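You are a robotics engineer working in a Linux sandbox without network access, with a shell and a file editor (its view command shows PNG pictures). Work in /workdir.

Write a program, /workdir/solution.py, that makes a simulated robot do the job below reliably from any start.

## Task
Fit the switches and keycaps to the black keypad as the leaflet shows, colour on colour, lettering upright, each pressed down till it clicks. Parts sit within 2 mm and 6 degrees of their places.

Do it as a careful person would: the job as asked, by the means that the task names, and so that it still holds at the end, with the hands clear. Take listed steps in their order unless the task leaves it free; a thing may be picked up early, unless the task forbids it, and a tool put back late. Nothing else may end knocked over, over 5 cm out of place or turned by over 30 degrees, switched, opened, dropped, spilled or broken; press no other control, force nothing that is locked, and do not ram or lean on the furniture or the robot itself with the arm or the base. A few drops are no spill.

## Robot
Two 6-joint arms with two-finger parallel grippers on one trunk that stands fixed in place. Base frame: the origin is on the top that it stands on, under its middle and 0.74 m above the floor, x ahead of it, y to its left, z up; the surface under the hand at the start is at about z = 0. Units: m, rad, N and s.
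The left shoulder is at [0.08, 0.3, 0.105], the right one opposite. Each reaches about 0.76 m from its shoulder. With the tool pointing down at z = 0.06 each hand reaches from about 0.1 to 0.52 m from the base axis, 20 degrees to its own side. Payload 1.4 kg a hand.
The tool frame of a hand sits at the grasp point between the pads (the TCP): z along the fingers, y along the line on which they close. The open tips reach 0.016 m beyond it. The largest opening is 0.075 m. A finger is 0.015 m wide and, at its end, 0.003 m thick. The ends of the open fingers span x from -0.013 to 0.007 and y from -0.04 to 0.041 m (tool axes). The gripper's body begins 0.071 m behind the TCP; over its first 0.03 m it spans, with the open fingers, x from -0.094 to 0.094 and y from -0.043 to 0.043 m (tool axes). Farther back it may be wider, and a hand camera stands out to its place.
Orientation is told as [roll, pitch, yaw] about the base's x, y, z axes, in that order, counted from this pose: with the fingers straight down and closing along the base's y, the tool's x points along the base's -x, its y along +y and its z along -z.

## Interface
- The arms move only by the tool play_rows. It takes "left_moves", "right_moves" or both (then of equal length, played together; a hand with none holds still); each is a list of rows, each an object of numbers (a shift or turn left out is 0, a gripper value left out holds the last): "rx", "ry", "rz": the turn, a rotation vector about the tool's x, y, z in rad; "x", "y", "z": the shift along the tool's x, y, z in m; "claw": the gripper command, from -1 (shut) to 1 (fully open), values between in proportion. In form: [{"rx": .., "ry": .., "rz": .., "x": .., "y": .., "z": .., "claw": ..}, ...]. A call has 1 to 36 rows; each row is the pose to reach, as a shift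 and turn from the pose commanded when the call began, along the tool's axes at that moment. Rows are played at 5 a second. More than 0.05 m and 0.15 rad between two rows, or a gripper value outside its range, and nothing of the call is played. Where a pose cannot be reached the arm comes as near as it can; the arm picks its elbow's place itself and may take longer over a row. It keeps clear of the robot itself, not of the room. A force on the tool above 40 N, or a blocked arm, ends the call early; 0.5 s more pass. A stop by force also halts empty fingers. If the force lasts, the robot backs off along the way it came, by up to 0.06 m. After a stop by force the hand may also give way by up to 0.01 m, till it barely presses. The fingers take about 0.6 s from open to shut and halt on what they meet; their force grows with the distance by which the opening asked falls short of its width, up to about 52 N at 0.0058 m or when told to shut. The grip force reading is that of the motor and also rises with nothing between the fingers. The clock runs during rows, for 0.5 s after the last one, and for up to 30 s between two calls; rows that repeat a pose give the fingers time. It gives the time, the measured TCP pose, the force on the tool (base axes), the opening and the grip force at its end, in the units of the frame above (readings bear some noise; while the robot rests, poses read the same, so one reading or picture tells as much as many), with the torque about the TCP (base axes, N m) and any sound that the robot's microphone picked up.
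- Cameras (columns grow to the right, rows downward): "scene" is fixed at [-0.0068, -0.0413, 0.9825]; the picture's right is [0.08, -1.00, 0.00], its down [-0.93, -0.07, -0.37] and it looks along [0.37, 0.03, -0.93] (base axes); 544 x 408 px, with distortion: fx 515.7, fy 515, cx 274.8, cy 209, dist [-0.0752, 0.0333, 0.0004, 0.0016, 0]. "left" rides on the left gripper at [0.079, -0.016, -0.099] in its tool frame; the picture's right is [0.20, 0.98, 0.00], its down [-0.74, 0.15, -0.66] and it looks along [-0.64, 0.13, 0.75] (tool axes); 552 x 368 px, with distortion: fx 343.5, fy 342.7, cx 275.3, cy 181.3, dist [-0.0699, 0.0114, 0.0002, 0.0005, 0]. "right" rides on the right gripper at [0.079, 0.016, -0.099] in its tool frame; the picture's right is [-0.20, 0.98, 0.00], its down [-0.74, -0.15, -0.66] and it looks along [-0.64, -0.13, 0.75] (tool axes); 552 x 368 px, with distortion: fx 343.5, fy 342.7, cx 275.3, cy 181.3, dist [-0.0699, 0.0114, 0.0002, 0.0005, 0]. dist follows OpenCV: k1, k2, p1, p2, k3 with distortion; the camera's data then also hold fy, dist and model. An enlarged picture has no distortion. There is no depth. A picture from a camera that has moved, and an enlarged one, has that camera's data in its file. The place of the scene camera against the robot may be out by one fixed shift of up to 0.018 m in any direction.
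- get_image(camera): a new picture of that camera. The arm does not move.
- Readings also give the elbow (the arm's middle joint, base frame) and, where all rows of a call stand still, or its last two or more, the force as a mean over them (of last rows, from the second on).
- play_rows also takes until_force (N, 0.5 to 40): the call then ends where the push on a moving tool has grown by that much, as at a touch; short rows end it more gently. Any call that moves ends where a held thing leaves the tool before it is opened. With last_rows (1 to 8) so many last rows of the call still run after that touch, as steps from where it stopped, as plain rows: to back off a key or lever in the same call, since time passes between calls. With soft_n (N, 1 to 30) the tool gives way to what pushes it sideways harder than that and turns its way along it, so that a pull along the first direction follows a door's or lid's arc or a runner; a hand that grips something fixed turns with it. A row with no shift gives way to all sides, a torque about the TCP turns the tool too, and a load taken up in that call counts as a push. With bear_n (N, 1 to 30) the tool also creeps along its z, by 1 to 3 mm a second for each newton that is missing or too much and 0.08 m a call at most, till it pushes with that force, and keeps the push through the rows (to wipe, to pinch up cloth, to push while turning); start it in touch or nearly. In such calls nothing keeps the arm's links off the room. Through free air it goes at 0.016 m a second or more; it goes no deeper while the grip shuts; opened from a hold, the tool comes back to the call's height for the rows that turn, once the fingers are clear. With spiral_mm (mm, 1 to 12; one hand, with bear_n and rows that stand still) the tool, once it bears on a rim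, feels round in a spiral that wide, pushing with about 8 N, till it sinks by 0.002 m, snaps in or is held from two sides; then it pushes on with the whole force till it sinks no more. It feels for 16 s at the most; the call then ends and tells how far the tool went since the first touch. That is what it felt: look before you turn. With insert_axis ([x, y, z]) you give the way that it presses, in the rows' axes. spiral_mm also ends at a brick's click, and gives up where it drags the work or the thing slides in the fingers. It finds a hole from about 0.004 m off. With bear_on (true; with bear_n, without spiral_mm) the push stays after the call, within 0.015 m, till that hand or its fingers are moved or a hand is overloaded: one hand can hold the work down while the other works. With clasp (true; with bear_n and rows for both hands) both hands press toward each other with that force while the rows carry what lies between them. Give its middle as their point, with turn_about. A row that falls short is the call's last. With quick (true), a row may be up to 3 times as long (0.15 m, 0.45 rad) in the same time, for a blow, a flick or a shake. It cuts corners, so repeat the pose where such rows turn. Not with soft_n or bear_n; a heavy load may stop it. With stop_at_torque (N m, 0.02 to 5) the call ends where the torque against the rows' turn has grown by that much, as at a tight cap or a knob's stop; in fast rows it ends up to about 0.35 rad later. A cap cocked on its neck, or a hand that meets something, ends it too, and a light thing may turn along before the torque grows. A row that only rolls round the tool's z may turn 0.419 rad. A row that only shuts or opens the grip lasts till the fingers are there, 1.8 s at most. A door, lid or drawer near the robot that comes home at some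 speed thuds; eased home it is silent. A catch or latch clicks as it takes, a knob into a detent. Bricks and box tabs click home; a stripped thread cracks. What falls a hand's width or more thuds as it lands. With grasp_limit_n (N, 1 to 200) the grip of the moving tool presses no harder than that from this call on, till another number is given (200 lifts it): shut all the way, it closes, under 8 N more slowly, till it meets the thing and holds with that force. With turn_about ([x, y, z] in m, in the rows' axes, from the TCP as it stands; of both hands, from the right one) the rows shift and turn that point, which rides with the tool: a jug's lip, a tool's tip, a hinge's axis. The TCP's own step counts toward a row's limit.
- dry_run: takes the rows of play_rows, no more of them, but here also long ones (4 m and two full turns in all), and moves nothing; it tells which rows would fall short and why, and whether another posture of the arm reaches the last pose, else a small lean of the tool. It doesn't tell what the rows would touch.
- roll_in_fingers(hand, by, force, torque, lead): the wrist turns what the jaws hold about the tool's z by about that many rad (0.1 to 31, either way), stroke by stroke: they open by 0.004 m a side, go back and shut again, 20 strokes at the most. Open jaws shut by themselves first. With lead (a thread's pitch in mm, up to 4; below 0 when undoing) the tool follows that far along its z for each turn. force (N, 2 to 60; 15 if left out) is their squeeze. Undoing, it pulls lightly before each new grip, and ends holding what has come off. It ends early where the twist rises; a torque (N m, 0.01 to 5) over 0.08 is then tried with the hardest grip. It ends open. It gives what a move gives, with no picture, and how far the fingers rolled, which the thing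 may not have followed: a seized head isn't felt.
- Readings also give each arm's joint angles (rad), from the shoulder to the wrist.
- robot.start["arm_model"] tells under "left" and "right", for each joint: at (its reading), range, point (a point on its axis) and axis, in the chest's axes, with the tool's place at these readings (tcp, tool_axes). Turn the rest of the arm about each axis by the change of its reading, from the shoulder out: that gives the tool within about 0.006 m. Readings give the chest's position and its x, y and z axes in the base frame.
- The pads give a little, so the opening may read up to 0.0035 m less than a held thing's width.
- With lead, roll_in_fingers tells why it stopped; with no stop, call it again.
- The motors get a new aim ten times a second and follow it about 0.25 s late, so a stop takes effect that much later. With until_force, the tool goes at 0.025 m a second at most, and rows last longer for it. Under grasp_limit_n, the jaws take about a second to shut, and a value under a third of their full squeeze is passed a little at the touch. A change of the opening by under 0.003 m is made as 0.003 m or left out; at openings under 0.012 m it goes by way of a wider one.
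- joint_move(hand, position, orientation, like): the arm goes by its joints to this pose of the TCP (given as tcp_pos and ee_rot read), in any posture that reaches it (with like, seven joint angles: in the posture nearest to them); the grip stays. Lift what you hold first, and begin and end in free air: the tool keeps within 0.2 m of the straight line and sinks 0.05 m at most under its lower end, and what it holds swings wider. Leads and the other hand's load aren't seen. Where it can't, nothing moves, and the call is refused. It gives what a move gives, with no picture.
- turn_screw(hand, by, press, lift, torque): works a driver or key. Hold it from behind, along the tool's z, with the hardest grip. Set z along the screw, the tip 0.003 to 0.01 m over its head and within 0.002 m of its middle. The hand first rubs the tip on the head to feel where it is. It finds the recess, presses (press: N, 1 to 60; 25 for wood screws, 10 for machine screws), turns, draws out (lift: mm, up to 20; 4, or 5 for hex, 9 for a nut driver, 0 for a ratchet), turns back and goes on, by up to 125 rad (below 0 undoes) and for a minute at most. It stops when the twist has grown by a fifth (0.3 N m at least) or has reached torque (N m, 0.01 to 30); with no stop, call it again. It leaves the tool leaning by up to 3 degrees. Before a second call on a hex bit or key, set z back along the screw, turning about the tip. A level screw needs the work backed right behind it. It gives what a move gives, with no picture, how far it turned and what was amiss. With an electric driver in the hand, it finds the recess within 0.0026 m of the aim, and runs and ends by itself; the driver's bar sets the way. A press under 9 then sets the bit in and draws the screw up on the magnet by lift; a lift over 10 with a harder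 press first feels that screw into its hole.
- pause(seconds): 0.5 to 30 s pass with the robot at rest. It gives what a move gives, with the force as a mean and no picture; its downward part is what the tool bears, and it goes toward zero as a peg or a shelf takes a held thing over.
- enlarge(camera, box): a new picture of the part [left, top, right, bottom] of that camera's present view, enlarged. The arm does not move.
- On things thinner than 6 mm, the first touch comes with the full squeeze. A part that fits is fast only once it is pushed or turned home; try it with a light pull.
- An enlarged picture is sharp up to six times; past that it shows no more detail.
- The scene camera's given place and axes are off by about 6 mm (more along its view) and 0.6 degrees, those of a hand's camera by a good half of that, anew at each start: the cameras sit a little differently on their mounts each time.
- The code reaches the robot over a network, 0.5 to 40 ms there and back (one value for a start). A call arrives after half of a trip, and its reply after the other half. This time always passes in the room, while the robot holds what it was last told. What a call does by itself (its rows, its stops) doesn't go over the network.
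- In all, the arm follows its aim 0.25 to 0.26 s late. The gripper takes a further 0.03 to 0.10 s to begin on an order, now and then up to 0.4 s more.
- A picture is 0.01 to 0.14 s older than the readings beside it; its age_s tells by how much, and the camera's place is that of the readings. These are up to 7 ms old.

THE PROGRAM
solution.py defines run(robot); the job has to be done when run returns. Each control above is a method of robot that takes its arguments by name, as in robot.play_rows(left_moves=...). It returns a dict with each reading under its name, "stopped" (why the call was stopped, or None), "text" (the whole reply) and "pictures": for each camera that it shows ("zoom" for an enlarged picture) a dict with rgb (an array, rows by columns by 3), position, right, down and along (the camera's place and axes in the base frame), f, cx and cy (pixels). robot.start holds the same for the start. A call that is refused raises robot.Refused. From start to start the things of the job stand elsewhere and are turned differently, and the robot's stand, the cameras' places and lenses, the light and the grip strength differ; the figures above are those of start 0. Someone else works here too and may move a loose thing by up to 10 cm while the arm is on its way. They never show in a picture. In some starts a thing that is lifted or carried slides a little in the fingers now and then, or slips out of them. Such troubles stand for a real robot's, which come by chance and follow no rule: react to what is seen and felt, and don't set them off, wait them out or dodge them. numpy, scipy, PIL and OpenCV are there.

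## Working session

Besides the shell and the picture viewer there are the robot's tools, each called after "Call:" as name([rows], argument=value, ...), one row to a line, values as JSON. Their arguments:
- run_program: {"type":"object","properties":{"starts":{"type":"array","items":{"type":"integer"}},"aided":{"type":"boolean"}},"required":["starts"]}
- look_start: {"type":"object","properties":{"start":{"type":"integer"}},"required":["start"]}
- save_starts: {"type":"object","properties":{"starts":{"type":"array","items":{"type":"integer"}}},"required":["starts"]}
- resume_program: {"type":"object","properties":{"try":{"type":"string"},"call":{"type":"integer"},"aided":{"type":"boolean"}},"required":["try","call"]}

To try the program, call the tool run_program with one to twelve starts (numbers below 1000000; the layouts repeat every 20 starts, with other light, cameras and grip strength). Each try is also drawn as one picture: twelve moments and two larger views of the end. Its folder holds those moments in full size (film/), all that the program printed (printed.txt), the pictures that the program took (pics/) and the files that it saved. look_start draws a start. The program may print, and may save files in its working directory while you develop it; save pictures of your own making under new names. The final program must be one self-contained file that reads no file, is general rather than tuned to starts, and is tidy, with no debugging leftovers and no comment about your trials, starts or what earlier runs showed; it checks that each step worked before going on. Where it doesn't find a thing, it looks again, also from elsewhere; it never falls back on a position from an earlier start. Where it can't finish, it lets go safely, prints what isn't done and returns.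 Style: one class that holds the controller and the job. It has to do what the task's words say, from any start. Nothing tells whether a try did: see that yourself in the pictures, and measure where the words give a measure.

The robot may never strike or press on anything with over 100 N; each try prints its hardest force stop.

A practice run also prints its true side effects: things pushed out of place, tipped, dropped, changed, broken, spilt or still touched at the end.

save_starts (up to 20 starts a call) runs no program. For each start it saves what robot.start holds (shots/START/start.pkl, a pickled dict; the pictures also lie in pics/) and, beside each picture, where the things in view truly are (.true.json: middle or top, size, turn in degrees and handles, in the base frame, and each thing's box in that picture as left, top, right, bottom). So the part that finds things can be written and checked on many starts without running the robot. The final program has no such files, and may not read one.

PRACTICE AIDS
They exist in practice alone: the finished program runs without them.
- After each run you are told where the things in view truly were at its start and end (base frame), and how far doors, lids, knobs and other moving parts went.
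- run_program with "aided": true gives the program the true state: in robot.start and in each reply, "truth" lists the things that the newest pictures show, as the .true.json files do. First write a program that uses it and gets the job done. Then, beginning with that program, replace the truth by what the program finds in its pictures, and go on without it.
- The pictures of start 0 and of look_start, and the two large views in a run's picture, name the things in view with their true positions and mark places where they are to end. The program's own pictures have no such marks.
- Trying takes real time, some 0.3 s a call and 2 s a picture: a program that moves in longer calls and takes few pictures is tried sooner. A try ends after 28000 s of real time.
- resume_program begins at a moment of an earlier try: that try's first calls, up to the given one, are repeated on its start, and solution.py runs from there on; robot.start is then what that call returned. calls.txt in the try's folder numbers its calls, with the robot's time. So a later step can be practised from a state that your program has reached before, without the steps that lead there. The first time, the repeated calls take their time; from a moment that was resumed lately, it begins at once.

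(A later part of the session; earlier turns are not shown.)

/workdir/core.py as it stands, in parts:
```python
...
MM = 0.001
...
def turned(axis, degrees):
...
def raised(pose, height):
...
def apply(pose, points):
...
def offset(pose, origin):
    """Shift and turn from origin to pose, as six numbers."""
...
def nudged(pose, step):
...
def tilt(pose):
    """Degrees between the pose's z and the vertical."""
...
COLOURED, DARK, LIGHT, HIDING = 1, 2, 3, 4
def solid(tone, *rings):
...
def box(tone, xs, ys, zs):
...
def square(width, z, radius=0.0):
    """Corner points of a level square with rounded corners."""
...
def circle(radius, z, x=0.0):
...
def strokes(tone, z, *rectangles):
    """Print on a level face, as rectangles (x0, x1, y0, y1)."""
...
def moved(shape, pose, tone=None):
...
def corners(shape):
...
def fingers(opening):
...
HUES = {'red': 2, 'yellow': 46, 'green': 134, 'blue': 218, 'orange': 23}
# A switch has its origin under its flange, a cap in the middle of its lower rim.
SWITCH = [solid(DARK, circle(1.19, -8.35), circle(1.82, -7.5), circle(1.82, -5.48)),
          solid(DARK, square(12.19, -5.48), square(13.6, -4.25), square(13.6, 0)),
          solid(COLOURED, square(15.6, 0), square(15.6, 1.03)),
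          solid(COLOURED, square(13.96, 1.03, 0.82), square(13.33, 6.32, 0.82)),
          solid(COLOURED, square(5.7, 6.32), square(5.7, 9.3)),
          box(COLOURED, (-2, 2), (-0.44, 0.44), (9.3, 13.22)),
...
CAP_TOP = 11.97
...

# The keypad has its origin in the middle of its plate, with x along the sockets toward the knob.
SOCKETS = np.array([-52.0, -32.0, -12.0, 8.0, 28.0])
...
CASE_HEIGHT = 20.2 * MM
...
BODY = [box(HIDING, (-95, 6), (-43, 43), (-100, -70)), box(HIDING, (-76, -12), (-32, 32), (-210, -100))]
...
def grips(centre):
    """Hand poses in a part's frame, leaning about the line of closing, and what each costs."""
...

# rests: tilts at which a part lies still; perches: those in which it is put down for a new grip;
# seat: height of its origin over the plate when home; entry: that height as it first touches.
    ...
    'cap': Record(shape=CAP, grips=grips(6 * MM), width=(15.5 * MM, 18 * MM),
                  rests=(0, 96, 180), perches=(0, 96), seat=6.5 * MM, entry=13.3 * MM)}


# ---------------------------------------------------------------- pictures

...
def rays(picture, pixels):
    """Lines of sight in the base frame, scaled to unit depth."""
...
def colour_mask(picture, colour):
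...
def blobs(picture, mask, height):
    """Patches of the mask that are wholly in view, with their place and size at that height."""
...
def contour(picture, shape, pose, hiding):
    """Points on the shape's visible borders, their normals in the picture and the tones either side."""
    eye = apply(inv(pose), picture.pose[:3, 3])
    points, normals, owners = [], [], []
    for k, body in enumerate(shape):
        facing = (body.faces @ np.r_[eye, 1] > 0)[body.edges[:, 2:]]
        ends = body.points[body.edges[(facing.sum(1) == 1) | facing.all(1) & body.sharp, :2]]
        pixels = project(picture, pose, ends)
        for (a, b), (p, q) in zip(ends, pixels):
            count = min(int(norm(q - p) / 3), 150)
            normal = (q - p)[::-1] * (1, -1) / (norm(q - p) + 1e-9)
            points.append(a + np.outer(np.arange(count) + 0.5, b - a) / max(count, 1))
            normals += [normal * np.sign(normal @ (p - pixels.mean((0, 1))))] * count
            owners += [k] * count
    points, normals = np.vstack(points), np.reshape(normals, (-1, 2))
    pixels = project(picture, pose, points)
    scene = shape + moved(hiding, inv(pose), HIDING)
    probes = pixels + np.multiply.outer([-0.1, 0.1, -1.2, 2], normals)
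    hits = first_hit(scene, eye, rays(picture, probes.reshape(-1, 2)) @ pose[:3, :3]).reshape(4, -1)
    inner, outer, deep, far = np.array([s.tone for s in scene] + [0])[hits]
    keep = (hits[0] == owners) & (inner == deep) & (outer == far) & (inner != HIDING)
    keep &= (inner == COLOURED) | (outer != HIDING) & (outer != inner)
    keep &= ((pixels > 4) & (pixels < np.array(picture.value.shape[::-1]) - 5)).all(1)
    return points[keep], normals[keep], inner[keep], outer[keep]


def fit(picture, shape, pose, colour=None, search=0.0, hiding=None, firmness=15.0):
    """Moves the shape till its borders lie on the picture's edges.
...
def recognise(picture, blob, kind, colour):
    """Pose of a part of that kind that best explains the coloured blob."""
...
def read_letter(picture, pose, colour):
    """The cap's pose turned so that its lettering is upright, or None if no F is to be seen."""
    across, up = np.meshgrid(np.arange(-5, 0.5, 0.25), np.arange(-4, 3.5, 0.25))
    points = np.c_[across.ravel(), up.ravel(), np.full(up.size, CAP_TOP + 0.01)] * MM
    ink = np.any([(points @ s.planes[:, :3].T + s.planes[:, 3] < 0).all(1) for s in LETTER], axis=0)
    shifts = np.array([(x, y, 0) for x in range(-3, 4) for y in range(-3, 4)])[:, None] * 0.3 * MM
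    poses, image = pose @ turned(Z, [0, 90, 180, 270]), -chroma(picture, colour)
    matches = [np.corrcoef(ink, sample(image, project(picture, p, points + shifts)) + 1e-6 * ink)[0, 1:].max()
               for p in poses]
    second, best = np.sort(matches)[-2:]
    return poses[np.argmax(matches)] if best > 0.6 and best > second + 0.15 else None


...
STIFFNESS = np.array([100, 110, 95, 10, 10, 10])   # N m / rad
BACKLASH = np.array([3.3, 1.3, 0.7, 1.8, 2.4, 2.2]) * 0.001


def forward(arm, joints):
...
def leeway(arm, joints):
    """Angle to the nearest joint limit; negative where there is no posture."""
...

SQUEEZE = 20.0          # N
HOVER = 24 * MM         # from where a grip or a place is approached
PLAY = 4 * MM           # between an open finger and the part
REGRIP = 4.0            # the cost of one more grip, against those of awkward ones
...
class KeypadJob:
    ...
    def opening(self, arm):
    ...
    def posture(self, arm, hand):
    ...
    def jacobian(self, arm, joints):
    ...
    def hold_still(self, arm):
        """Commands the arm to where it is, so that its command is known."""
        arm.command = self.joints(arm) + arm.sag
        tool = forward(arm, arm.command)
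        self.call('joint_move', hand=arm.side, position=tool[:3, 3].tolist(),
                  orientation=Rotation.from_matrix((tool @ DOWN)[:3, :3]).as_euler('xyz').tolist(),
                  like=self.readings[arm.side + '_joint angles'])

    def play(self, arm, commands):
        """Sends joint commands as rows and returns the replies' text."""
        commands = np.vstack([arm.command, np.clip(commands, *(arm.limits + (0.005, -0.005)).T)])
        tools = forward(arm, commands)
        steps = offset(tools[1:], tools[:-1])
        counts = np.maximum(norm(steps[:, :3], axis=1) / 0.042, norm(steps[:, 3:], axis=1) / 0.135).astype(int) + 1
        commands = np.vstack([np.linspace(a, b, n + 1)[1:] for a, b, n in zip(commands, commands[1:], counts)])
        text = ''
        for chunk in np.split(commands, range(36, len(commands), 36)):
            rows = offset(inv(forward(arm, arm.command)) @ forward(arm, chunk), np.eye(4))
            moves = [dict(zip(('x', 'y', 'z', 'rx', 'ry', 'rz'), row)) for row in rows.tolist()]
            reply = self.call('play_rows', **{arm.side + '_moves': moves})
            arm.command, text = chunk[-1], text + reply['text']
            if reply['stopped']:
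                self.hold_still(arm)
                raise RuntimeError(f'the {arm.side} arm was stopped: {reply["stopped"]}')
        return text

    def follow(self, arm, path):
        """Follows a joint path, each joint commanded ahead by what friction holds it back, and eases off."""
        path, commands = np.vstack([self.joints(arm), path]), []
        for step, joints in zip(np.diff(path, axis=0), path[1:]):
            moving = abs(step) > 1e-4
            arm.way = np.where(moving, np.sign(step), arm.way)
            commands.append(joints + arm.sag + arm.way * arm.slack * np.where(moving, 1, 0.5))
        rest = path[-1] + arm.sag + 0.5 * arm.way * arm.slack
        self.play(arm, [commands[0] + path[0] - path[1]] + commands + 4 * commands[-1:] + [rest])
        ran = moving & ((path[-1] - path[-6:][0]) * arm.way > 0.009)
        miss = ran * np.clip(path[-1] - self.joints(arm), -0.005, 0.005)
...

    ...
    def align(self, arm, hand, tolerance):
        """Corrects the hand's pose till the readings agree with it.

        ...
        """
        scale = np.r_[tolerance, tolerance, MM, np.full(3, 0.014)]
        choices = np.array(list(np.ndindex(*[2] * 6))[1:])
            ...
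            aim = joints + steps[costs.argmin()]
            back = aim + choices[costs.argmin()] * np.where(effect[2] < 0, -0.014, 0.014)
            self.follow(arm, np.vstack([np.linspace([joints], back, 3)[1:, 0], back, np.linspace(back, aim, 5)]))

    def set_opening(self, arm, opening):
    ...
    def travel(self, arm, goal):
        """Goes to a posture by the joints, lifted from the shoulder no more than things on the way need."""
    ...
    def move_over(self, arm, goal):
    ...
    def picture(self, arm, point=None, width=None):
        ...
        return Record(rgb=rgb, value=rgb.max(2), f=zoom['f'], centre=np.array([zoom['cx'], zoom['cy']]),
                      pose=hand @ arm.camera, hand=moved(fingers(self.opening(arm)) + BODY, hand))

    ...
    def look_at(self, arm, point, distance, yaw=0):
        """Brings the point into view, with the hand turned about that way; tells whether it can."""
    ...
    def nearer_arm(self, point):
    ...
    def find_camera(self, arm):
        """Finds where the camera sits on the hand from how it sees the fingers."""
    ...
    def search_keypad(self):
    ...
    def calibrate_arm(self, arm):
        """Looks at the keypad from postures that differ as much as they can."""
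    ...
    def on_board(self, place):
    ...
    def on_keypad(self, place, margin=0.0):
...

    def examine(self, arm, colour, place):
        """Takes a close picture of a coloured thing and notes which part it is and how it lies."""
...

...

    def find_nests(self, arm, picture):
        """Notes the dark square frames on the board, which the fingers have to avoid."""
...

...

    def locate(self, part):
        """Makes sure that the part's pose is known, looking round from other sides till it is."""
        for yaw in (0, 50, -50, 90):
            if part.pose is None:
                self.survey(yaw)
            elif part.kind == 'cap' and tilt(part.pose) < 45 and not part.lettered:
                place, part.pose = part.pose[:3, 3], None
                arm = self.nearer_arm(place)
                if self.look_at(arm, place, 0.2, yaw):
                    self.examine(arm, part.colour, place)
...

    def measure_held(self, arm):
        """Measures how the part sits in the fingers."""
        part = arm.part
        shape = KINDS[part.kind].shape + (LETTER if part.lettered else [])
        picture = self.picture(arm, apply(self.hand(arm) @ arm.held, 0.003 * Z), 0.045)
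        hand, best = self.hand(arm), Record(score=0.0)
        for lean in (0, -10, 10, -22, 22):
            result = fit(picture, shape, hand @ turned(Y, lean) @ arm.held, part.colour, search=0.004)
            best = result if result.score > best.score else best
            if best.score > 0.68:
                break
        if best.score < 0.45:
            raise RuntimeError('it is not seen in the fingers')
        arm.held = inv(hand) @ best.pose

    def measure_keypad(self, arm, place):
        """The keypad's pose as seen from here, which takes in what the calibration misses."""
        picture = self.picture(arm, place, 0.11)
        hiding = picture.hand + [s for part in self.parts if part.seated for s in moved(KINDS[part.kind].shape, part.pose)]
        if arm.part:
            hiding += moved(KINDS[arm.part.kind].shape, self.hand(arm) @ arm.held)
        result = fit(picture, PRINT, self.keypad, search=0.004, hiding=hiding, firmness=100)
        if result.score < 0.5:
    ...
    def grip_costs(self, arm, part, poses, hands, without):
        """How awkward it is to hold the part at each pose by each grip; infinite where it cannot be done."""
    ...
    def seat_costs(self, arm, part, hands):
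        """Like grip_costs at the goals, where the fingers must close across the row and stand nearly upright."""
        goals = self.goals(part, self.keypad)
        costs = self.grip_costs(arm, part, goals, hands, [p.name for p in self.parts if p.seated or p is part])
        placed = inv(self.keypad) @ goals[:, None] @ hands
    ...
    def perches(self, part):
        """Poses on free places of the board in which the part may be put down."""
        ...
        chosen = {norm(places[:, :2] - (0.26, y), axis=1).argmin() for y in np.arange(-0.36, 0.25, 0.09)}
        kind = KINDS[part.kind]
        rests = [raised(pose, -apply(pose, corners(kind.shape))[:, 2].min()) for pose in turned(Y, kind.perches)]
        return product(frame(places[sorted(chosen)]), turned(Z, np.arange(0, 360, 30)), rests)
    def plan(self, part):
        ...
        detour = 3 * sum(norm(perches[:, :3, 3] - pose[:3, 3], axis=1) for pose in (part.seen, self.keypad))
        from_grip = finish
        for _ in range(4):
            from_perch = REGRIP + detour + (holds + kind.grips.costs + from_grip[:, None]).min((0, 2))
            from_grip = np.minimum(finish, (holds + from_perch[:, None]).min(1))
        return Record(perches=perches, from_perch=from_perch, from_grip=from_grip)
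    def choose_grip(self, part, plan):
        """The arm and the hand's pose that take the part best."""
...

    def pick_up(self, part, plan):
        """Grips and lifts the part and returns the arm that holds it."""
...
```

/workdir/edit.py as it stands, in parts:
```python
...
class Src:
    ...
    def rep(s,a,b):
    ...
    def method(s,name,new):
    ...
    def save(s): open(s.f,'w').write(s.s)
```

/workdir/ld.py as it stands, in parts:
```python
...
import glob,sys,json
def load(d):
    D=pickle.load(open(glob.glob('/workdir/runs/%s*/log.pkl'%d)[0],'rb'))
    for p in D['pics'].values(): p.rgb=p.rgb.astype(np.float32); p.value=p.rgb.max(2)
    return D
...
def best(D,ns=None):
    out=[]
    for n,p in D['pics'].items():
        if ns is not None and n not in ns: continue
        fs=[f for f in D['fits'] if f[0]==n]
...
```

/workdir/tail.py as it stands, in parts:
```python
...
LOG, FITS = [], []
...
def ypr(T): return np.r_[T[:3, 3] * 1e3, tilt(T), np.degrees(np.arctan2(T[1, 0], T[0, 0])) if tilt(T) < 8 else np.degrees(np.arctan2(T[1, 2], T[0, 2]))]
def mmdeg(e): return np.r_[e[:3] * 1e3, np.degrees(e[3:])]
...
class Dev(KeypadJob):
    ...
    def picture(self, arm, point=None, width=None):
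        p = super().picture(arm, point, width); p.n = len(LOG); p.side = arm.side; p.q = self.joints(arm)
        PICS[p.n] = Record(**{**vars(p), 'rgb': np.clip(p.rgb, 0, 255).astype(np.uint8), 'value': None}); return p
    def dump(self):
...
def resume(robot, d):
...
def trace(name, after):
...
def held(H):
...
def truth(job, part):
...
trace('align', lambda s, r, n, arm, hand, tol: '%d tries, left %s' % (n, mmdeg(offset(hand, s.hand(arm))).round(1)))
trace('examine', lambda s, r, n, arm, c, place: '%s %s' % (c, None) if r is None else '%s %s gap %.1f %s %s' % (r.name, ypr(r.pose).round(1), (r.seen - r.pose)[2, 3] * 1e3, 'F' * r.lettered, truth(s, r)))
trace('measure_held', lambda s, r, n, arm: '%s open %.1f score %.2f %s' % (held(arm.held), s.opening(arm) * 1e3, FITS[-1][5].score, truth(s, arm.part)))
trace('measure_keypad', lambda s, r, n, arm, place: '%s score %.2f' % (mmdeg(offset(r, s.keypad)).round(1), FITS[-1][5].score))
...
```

```bash
cd /workdir && export OMP_NUM_THREADS=1 OPENBLAS_NUM_THREADS=1 && python3 - <<'E'
exec(open('edit.py').read()); S=Src()
a=S.s.index("SWITCH = [solid"); b=S.s.index("# The keypad has its origin")
S.s=S.s[:a]+'''SWITCH = [solid(DARK, circle(1.19, -8.35), circle(1.82, -7.5), circle(1.82, -5.46)),
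          solid(DARK, square(12, -5.46), square(13.6, -4.24), square(13.6, 0)),
          solid(COLOURED, square(15.6, 0), square(15.6, 1.09)),
          solid(COLOURED, square(14.03, 1.09, 0.83), square(13.44, 6.28, 0.83)),
          solid(COLOURED, square(5.82, 6.28), square(5.82, 9.34)),
          box(COLOURED, (-1.95, 1.95), (-0.55, 0.55), (9.34, 13.4)),
          box(COLOURED, (-0.55, 0.55), (-1.95, 1.95), (9.34, 13.4))]
CAP = [solid(COLOURED, square(18.23, 0, 0.85), square(16.63, 8.25), square(15.65, 11.48, 2.04))]
LETTER_Z = 12.2
LETTER = strokes(DARK, LETTER_Z, (-4.35, -3.14, -2.89, 2.88), (-3.14, -0.1, 1.95, 2.88), (-3.14, -0.19, -0.79, 0.15))

'''+S.s[b:]
S.rep("np.full(up.size, CAP_TOP + 0.01)","np.full(up.size, LETTER_Z + 0.01)")
a=S.s.index("# rests: tilts"); b=S.s.index("# ---------------------------------------------------------------- pictures")
S.s=S.s[:a]+'''# rests: tilts at which a part lies still; perches: tilts at which it may be let go for a new grip,
# each with the rest that it settles in; seat: height of its origin over the plate when home;
# travel: how far it goes in from where it first meets its socket.
KINDS = {
    'switch': Record(shape=SWITCH, grips=grips(0.3 * MM), width=(13.4 * MM, 15.6 * MM), seat=0.0, travel=5.5 * MM,
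                     rests=(102, 77, 30, 0, 137, 180), perches={30: 30, 102: 102, 114: 102}),
    'cap': Record(shape=CAP, grips=grips(6 * MM), width=(15.6 * MM, 18.2 * MM), seat=6.8 * MM, travel=6.6 * MM,
                  rests=(0, 96, 180), perches={0: 0, 25: 0, 96: 96, 112: 96})}


'''+S.s[b:]
S.rep("scene = shape + moved(hiding, inv(pose), HIDING)","scene = shape + moved(hiding, inv(pose))")
S.rep("hand=moved(fingers(self.opening(arm)) + BODY, hand))","hand=moved(fingers(self.opening(arm)) + BODY, hand, HIDING))")
S.rep("BACKLASH = np.array([3.3, 1.3, 0.7, 1.8, 2.4, 2.2]) * 0.001\n","""BACKLASH = np.array([3.3, 1.3, 0.7, 1.8, 2.4, 2.2]) * 0.001
RUN_UP = np.array([7, 10, 10, 13, 13, 13]) * 0.001   # the least move that surely gets a joint sliding
""")
S.rep("np.where(effect[2] < 0, -0.014, 0.014)","np.where(effect[2] < 0, -RUN_UP, RUN_UP)")
S.rep("(path[-1] - path[-6:][0]) * arm.way > 0.009","(path[-1] - path[-6:][0]) * arm.way > 0.8 * RUN_UP")
S.rep("scale = np.r_[tolerance, tolerance, MM, np.full(3, 0.014)]","scale = np.r_[tolerance, tolerance, 0.9 * MM, np.full(3, 0.014)]")
S.rep("SQUEEZE = 20.0 ","SQUEEZE = 28.0 ")
S.rep("""                self.hold_still(arm)
                raise RuntimeError(f'the {arm.side} arm was stopped""","""                arm.command = self.joints(arm)
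                raise RuntimeError(f'the {arm.side} arm was stopped""")
a=S.s.index("    def examine(self"); b=S.s.index("    def find_nests(")
S.s=S.s[:a]+'''    def surroundings(self, picture, part, place):
        """The hand and the seated parts near the place; those of the part's colour keep their tones."""
        return picture.hand + [
            body for other in self.parts if other.seated and norm(other.pose[:3, 3] - place) < 0.03
            for body in moved(KINDS[other.kind].shape, other.pose, None if other.colour == part.colour else HIDING)]

    def note(self, part, picture, pose):
        """Reads the lettering of a cap and records the part's pose, as seen and as resting on the board."""
        lettered = read_letter(picture, pose, part.colour) if part.kind == 'cap' and tilt(pose) < 45 else None
        part.lettered = lettered is not None
        if part.lettered:
            hiding = self.surroundings(picture, part, pose[:3, 3])
            part.seen = fit(picture, CAP + LETTER, lettered, part.colour, hiding=hiding).pose
        else:
            part.seen = min(pose @ turned(Z, [0, 90, 180, 270]), key=lambda pose: pose[2, 0])
        gap = apply(part.seen, corners(KINDS[part.kind].shape))[:, 2].min() - self.board
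        part.pose = raised(part.seen, -gap * (gap < 4 * MM))

    def examine(self, picture, colour, place):
        """Finds out from a close picture which loose part the coloured thing at that place is."""
        near = [blob for blob in blobs(picture, colour_mask(picture, colour), place[2])
                if blob.area > 30 and norm(np.cross(blob.place - place, rays(picture, blob.pixel))) < 0.018]
        if near:
            blob = max(near, key=lambda blob: blob.area)
            result = max((recognise(picture, blob, kind, colour) for kind in KINDS), key=lambda r: r.evidence)
            part = next(part for part in self.parts if (part.kind, part.colour) == (result.kind, colour))
            if result.score > 0.4 and not part.seated and all(arm.part is not part for arm in self.arms):
                self.note(part, picture, result.pose)

    def look_again(self, arm, part):
        """Measures a part where it is thought to be; its pose becomes None if it is not there."""
        pose, part.pose = part.pose, None
        place = apply(pose, 0.003 * Z)
        picture = self.picture(arm, place, 0.055)
        result = fit(picture, KINDS[part.kind].shape, pose, part.colour, search=0.005,
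                     hiding=self.surroundings(picture, part, place))
        if result.score > 0.7 or result.score > 0.55 and self.on_keypad(place):
            self.note(part, picture, result.pose)
        else:
            self.examine(picture, part.colour, place)

    def scan(self, arm, keypad_too=False):
        """Examines whatever the camera shows on the board in the colour of a part that is missing."""
        picture = self.picture(arm)
        for colour in HUES:
            parts = [part for part in self.parts if part.colour == colour]
            for blob in blobs(picture, colour_mask(picture, colour), self.board + 0.008):
                gaps = [norm(part.pose[:2, 3] - blob.place[:2]) for part in parts if part.pose is not None]
                if (len(gaps) < len(parts) and min(gaps, default=1) > 0.016 and not blob.cut and 40 < blob.area < 800
                        and self.on_board(blob.place) and (keypad_too or not self.on_keypad(blob.place, 0.01))):
                    self.examine(self.picture(arm, blob.place, 0.055), colour, blob.place)
        return picture

'''+S.s[b:]
S.method('survey','''
    def survey(self, part=None, yaw=0):
        """Looks over the whole board, or from where a part was last seen outward till it is found."""
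        points = apply(self.keypad, [(x, -0.01, -CASE_HEIGHT) for x in np.linspace(-0.39, 0.39, 7)])
        if part and part.seen is not None:
            points = sorted([part.seen[:3, 3], *points], key=lambda point: norm(point - part.seen[:3, 3]))
        for point in points:
            arm = self.nearer_arm(point)
            self.set_opening(arm, 0.005)
            if self.look_at(arm, point, 0.3, yaw):
                picture = self.scan(arm, keypad_too=part is not None)
                if part is None:
                    self.find_nests(arm, picture)
                elif part.pose is not None:
                    return
''')
S.method('locate','''
    def locate(self, part):
        """Makes sure that the part's pose is known, looking from other sides till it is."""
        for yaw in (0, 60, -60, 100):
            if part.pose is None:
                self.survey(part, yaw)
        if part.pose is None:
            raise RuntimeError('it was not found')
''')
S.method('measure_held','''
    def measure_held(self, arm):
        """Measures how the part sits in the fingers."""
        part = arm.part
        shape = KINDS[part.kind].shape + (LETTER if part.lettered else [])
        picture = self.picture(arm, apply(self.hand(arm) @ arm.held, 0.003 * Z), 0.045)
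        hand, best = self.hand(arm), Record(score=0.0)
        hiding = self.surroundings(picture, part, hand[:3, 3])
        for lean in (0, -9, 9, -18, 18, -30, 30, -45, 45):
            pose = hand @ turned(Y, lean) @ arm.held
            for search in (0.005, 0.0):
                result = fit(picture, shape, pose, part.colour, search=search, hiding=hiding)
                best, pose = result if result.score > best.score else best, result.pose
                if best.score > KINDS[part.kind].match:
                    break
            else:
                continue
            break
        if best.score < 0.5:
            raise RuntimeError('it is not seen in the fingers')
        arm.held, part.seen = inv(hand) @ best.pose, best.pose
''')
S.rep("rests=(102, 77, 30, 0, 137, 180), perches={30: 30, 102: 102, 114: 102})","match=0.7, rests=(102, 77, 30, 0, 137, 180), perches={30: 30, 102: 102, 114: 102})")
S.rep("rests=(0, 96, 180), perches","match=0.85, rests=(0, 96, 180), perches")
S.rep("""        hiding = picture.hand + [s for part in self.parts if part.seated for s in moved(KINDS[part.kind].shape, part.pose)]
        if arm.part:
            hiding += moved(KINDS[arm.part.kind].shape, self.hand(arm) @ arm.held)
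""","""        hiding = picture.hand + [body for part in self.parts if part.seated or part is arm.part
                                 for body in moved(KINDS[part.kind].shape[:4], part.seen, HIDING)]
""")
S.rep("""        kind = KINDS[part.kind]
        rests = [raised(pose, -apply(pose, corners(kind.shape))[:, 2].min()) for pose in turned(Y, kind.perches)]""","""        kind = KINDS[part.kind]
        rests = [raised(pose, -apply(pose, corners(kind.shape))[:, 2].min()) for pose in turned(Y, [*kind.perches])]""")
S.rep("""        from_grip = finish
        for _ in range(4):
            from_perch = REGRIP + detour + (holds + kind.grips.costs + from_grip[:, None]).min((0, 2))
""","""        rests = np.array([[*kind.perches].index(rest) for rest in kind.perches.values()])
        from_grip = finish
        for _ in range(4):
            from_rest = REGRIP + detour + (holds + kind.grips.costs + from_grip[:, None]).min((0, 2))
            from_perch = (from_rest.reshape(-1, len(rests))[:, rests] + 2 * (rests != range(len(rests)))).ravel()
""")
S.rep("""        goals = self.goals(part, self.keypad)
        costs = self.grip""","""        goals = self.goals(part, self.keypad)
        costs = self.grip""")
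a=S.s.index("    def pick_up(self")
S.s=S.s[:a]+'''    def pick_up(self, part):
        """Grips the part and lifts it."""
        plan, (narrow, wide) = self.plan(part), KINDS[part.kind].width
        arm, hand = self.choose_grip(part, plan)
        for _ in range(4):
            self.set_opening(arm, wide + 2 * PLAY)
            self.travel(arm, self.posture(arm, raised(hand, HOVER)))
            self.look_again(arm, part)
            if part.pose is None:
                raise RuntimeError('it is no longer where it was')
            arm, hand = self.choose_grip(part, plan)
            error = offset(raised(hand, HOVER), self.hand(arm))
            if norm(error[:3]) < 0.012 and norm(error[3:]) < 0.12:
                break
        else:
            raise RuntimeError('the hand did not come over it')
        self.glide(arm, raised(hand, HOVER - 0.008), hand)
        self.align(arm, hand, 1.2 * MM)
        self.set_opening(arm, 0)
        if not narrow - 3.5 * MM < self.opening(arm) < wide + 1.5 * MM:
            self.set_opening(arm, max(self.opening(arm), wide) + 2 * PLAY)
            raise RuntimeError('the fingers did not close on it')
        arm.part, arm.held, part.pose = part, inv(self.hand(arm)) @ part.seen, None
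        self.glide(arm, raised(hand, HOVER))
        self.measure_held(arm)

    def let_go(self, arm, pose):
        """Takes the push off the part, leaves it at that pose and lifts the open fingers clear."""
        part = arm.part
        self.play(arm, 3 * [self.joints(arm) + arm.sag])
        self.set_opening(arm, KINDS[part.kind].width[1] + 2 * PLAY)
        part.pose, arm.part = pose, None
        self.glide(arm, raised(self.hand(arm), HOVER))

    def put_down(self, arm):
        """Sets the part on the perch from which it gets home best."""
        part, plan = arm.part, self.plan(arm.part)
        costs = self.grip_costs(arm, part, plan.perches, inv(arm.held)[None], [part.name])[:, 0]
        costs += np.minimum(plan.from_perch, 500)
        if np.isinf(costs.min()):
            raise RuntimeError('there is no place to put it down')
        pose = plan.perches[costs.argmin()]
        self.travel(arm, self.posture(arm, raised(pose @ inv(arm.held), HOVER)))
        self.measure_held(arm)
        if self.grip_costs(arm, part, pose[None], inv(arm.held)[None], [part.name]).min() > costs.min():
            raise RuntimeError('it has shifted in the fingers')
        hand = pose @ inv(arm.held)
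        self.glide(arm, raised(hand, 4 * MM))
        self.align(arm, raised(hand, 4 * MM), 3 * MM)
        self.glide(arm, raised(hand, -3 * MM), step=MM)
        self.let_go(arm, pose)
        self.look_again(arm, part)

    def line_up(self, arm, index):
        """Brings the part over its socket, from where the shoulder joint alone can lower it in.

        Returns the hand's pose with the part home, and the joint step that lifts the hand by 1 mm.
        """
        part = arm.part
        for _ in range(7):
            self.measure_held(arm)
            hand = self.goals(part, self.measure_keypad(arm, part.seen[:3, 3]))[index] @ inv(arm.held)
            entry = self.posture(arm, raised(hand, KINDS[part.kind].travel))
            lift = np.eye(6)[1] * MM / self.jacobian(arm, entry)[2, 1]
            above = self.hand(arm, entry + 4 * lift)
            error = offset(above, self.hand(arm))
            if norm(error[:2]) < 0.6 * MM and abs(error[2]) < 1.5 * MM and norm(error[3:]) < 0.035:
                return hand, lift
            if norm(error[:3]) > 3 * MM or norm(error[3:]) > 0.05:
                self.glide(arm, above)
            self.align(arm, above, 0.4 * MM)
        raise RuntimeError('it could not be lined up with its socket')

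    def press(self, arm, hand):
        """Pushes straight down to that pose, harder and harder, and tells whether something clicked."""
        joints = self.posture(arm, hand)
        lever = hand[:3, :3] @ arm.held[:3, 3]
        yielding = self.jacobian(arm, joints).T @ np.r_[-Z, np.cross(lever, -Z)] / STIFFNESS
        command = joints + arm.sag + np.sign(yielding) * arm.slack * (abs(yielding) > 5e-4)
        for force in (6, 12, 18, 24, 30):
            if 'heard' in self.play(arm, command + np.outer(force + np.array([-4, -2, 0, 0]), yielding)):
                return True
            if self.hand(arm)[2, 3] - hand[2, 3] > 0.65 * KINDS[arm.part.kind].travel:
                raise RuntimeError('it caught on the rim of its socket')
        return False

    def seat(self, arm, index):
        """Presses the part home and checks how it sits."""
        part = arm.part
        goal = self.goals(part, self.keypad)[index]
        self.travel(arm, self.posture(arm, raised(goal @ inv(arm.held), HOVER)))
        hand, lift = self.line_up(arm, index)
        self.follow(arm, self.joints(arm) - np.outer(range(1, 8), lift))
        self.glide(arm, hand, step=MM)
        clicked = self.press(arm, hand)
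        self.let_go(arm, goal)
        self.look_again(arm, part)
        if not self.is_home(arm, part, 2.5 * MM if clicked else 0.6 * MM):
            raise RuntimeError('it is not home after the push')
        part.pose, part.seen, part.seated = goal, goal, True

    def is_home(self, arm, part, tolerance):
        """Whether the part, as just seen by this arm, is at its place and within the tolerance in height."""
        if part.pose is None:
            return False
        goals = self.goals(part, self.measure_keypad(arm, part.seen[:3, 3]))
        if not part.lettered:
            goals = goals[0] @ turned(Z, [0, 90, 180, 270])
        error = min(offset(part.seen, goals), key=norm)
        sight = part.seen[:3, 3] - (self.hand(arm) @ arm.camera)[:3, 3]
        height = error[2] - sight[2] * (error[:2] @ sight[:2]) / (sight[:2] @ sight[:2])
        return norm(error[:3]) < 3 * MM and norm(error[3:]) < 0.1 and height < tolerance

    def recover(self):
        """Lifts a hand that is low and finds out what it still holds."""
        for arm in self.arms:
            if arm.part:
                self.set_opening(arm, 0)
                if self.opening(arm) < 9 * MM:
                    arm.part.seen, arm.part = self.hand(arm) @ arm.held, None
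            hand = self.hand(arm)
            if hand[2, 3] < self.keypad[2, 3] + HOVER:
                self.glide(arm, raised(hand, HOVER))
            self.hold_still(arm)

    def advance(self, part):
        """Takes the next step that brings the part home."""
        arm = next((arm for arm in self.arms if arm.part is part), None)
        if arm is None:
            self.locate(part)
            self.pick_up(part)
            return
        costs = self.seat_costs(arm, part, inv(arm.held)[None])
        if costs.min() < np.inf and (part.lettered or part.kind == 'switch'):
            self.seat(arm, costs.argmin())
        else:
            self.put_down(arm)

    def fit_part(self, part):
        for _ in range(24):
            try:
                self.advance(part)
            except (RuntimeError, self.robot.Refused) as trouble:
                print(f'{part.name}: {trouble}')
                self.recover()
            if part.seated:
                return

    def prepare(self):
        for arm in self.arms:
            self.hold_still(arm)
            self.find_camera(arm)
        self.search_keypad()
        for arm in self.arms:
            self.calibrate_arm(arm)
        self.survey()

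    def run(self):
        self.prepare()
        for part in self.parts:
            self.fit_part(part)
        for arm in self.arms:
            self.move_over(arm, arm.park)
        print('not done:', [part.name for part in self.parts if not part.seated])
'''
S.method('glide','''
    def glide(self, arm, *hands, step=4 * MM):
        """Moves the hand along straight lines through these poses."""
        poses = [self.hand(arm)]
        for hand in hands:
            start, change = poses[-1], offset(hand, poses[-1])
            count = int(max(norm(change[:3]) / step, norm(change[3:]) / 0.05)) + 2
            poses += [nudged(start, change * k / count) for k in range(1, count + 1)]
        path = self.posture(arm, np.array(poses[1:]))
        if leeway(arm, path).min() < -0.03:
            raise RuntimeError(f'the {arm.side} arm is at the end of its reach')
        self.follow(arm, path)
''')
S.save()
t=open('tail.py').read()
a=t.index("trace('examine'"); b=t.index("trace('measure_held'")
t=t[:a]+"""trace('note', lambda s, r, n, p, pic, pose: '%s %s gap %.1f %s score %.2f %s' % (p.name, ypr(p.pose).round(1), (p.seen - p.pose)[2, 3] * 1e3, 'F' * p.lettered, max(f[5].score for f in FITS[-9:] if f[0] == pic.n), truth(s, p)))
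def home_info(s, r, n, arm, part, tol):
    if part.pose is None: return 'LOST'
    goals = s.goals(part, FITS[-1][5].pose)[0] @ turned(Z, [0, 90, 180, 270]); e = min(offset(part.seen, goals), key=norm); v = part.seen[:3, 3] - (s.hand(arm) @ arm.camera)[:3, 3]
    return '%s %s %s height %.2f tol %.1f' % (part.name, r, mmdeg(e).round(1), 1e3 * (e[2] - v[2] * (e[:2] @ v[:2]) / (v[:2] @ v[:2])), tol * 1e3)
trace('is_home', home_info)
trace('line_up', lambda s, r, n, arm, i: 'calls %d' % n)
"""+t[b:]
t=t.replace("score %.2f %s' % (held(arm.held), s.opening(arm) * 1e3, FITS[-1][5].score,","score %.2f fits %d %s' % (held(arm.held), s.opening(arm) * 1e3, max(f[5].score for f in FITS[-20:] if f[0] == len(LOG)), sum(f[0] == len(LOG) for f in FITS[-20:]),")
t=t.replace("PICS[p.n] = Record(**{**vars(p), 'rgb': np.clip(p.rgb, 0, 255).astype(np.uint8), 'value': None}); return p","PICS[p.n] = Record(**{**vars(p), 'rgb': cv2.imencode('.png', np.clip(p.rgb, 0, 255).astype(np.uint8))[1], 'value': None}); return p")
open('tail.py','w').write(t)
t=open('ld.py').read()
t=t.replace("for p in D['pics'].values(): p.rgb=p.rgb.astype(np.float32); p.value=p.rgb.max(2)","for n,p in D['pics'].items():\n        if ns is None or n in ns: p.rgb=(p.rgb if p.rgb.ndim==3 else cv2.imdecode(p.rgb,1)).astype(np.float32); p.value=p.rgb.max(2)").replace("def load(d):","def load(d,ns=None):")
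open('ld.py','w').write(t)
E
cat > full.py <<'E'
def run(robot):
    job = Dev(robot); t = time.time()
    try: job.run()
    except Exception: traceback.print_exc(file=__import__('sys').stdout)
    finally:
        job.dump(); print('\n' * 1500); print('real %.0f cpu %.0f' % (time.time() - t, time.process_time()), 'not done', [p.name for p in job.parts if not p.seated])
E
cat > e12.py <<'E'
def run(robot):
    job = resume(robot, '018'); t = time.time()
    try:
        for k in (0, 1, 5, 6): job.fit_part(job.parts[k])
    except Exception: traceback.print_exc(file=__import__('sys').stdout)
    finally: job.dump(); print('\n' * 1500); print('real', time.time() - t, 'cpu', time.process_time())
E
cat core.py tail.py e12.py > solution.py; python3 -c "import solution"
```

```text
(no output)
```

Call:
resume_program(try="018_start0", call=86, aided=true)

```text
start 0: the program ran to its end; ended at 608 s after 200 calls; force stops 0; side effects: none; picture: runs/023_start0/film.png
truly, at the start (base frame, m): red key switch middle [0.461, -0.097, 0.013], turned 127.0 degrees; red keycap middle [0.473, -0.16, 0.012], turned -84.0 degrees; yellow key switch middle [0.432, 0.195, 0.013], turned 24.0 degrees; yellow keycap middle [0.469, -0.331, 0.012], turned 88.0 degrees; green key switch middle [0.413, 0.014, 0.013], turned -179.0 degrees; green keycap middle [0.42, -0.261, 0.012], turned -77.0 degrees; blue key switch middle [0.461, -0.22, 0.013], turned 138.0 degrees; blue keycap middle [0.347, -0.236, 0.012], turned -26.0 degrees; orange key switch middle [0.445, -0.043, 0.013], turned 119.0 degrees; orange keycap middle [0.417, -0.448, 0.012], turned 95.0 degrees; keypad case middle [0.345, -0.13, 0.022], turned -90.0 degrees; grey job board middle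 [0.355, -0.13, 0.008], turned -90.0 degrees; keypad leaflet middle [0.63, -0.13, 0.133], turned -90.0 degrees
truly, at the end (base frame, m): red keycap middle [0.345, -0.078, 0.039], turned -90.0 degrees; yellow key switch middle [0.345, -0.098, 0.029], turned 91.0 degrees; yellow keycap middle [0.345, -0.098, 0.039], turned -90.0 degrees; green key switch middle [0.413, 0.014, 0.013], turned -179.0 degrees; green keycap middle [0.42, -0.261, 0.012], turned -77.0 degrees; blue key switch middle [0.461, -0.22, 0.013], turned 138.0 degrees; orange key switch middle [0.445, -0.043, 0.013], turned 119.0 degrees; orange keycap middle [0.417, -0.448, 0.012], turned 95.0 degrees; keypad case middle [0.345, -0.13, 0.022], turned -90.0 degrees; grey job board middle [0.355, -0.13, 0.008], turned -90.0 degrees; keypad leaflet middle [0.63, -0.13, 0.133], turned -90.0 degrees
1 2.2] lean -0 side -0.8 open 17.1 score 0.85 fits 5 TRUE [0.341, -0.1, 0.062] yaw -90.0 tilt 1
 580s #185 measure_keypad [ 0.8  0.5 -0.   0.1 -0.3 -0.2] score 0.98
 594s #189 align 3 tries, left [ 0.1 -0.4  0.1 -0.4  0.1  0.2]
 594s #190 measure_held at [1.8 0.1 2.2] lean -0 side -0.7 open 17.1 score 0.88 fits 1 TRUE [0.345, -0.097, 0.049] yaw -90.0 tilt 2
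 594s #191 measure_keypad [ 0.2  0.2 -0.   0.  -0.2 -0. ] score 0.99
 594s #191 line_up calls 8
   before [ 0.4  0.2  1.9  0.  -0.   0.1]
   push [ 0.5  0.2  0.6  0.1  0.2 -0.1] [1.6, 0.2, 9.3] open 17.1
  #195 play_rows None ['heard: snap']
   push [-0.   0.2 -1.1  0.1  0.2 -0.1] [-0.4, -0.1, 12.4] open 17.1
 608s #199 note yellow cap [ 333.6 -106.3   34.1    0.2  -91.1] gap 0.0 F score 0.87 TRUE [0.345, -0.098, 0.039] yaw -90.0 tilt 0
 608s #200 measure_keypad [ 1.  -0.  -0.3  0.1 -0.3 -0.3] score 0.98
 608s #200 is_home yellow cap True [-0.1 -0.6  1.  -0.4  0.4  0.4] height -0.07 tol 2.5





























































































































































































































































































































































































































































































































































































































































































































































































































































































































































































































































































































































































































































































































































































































































































































































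real 340.58058190345764 cpu 40.515421854
```

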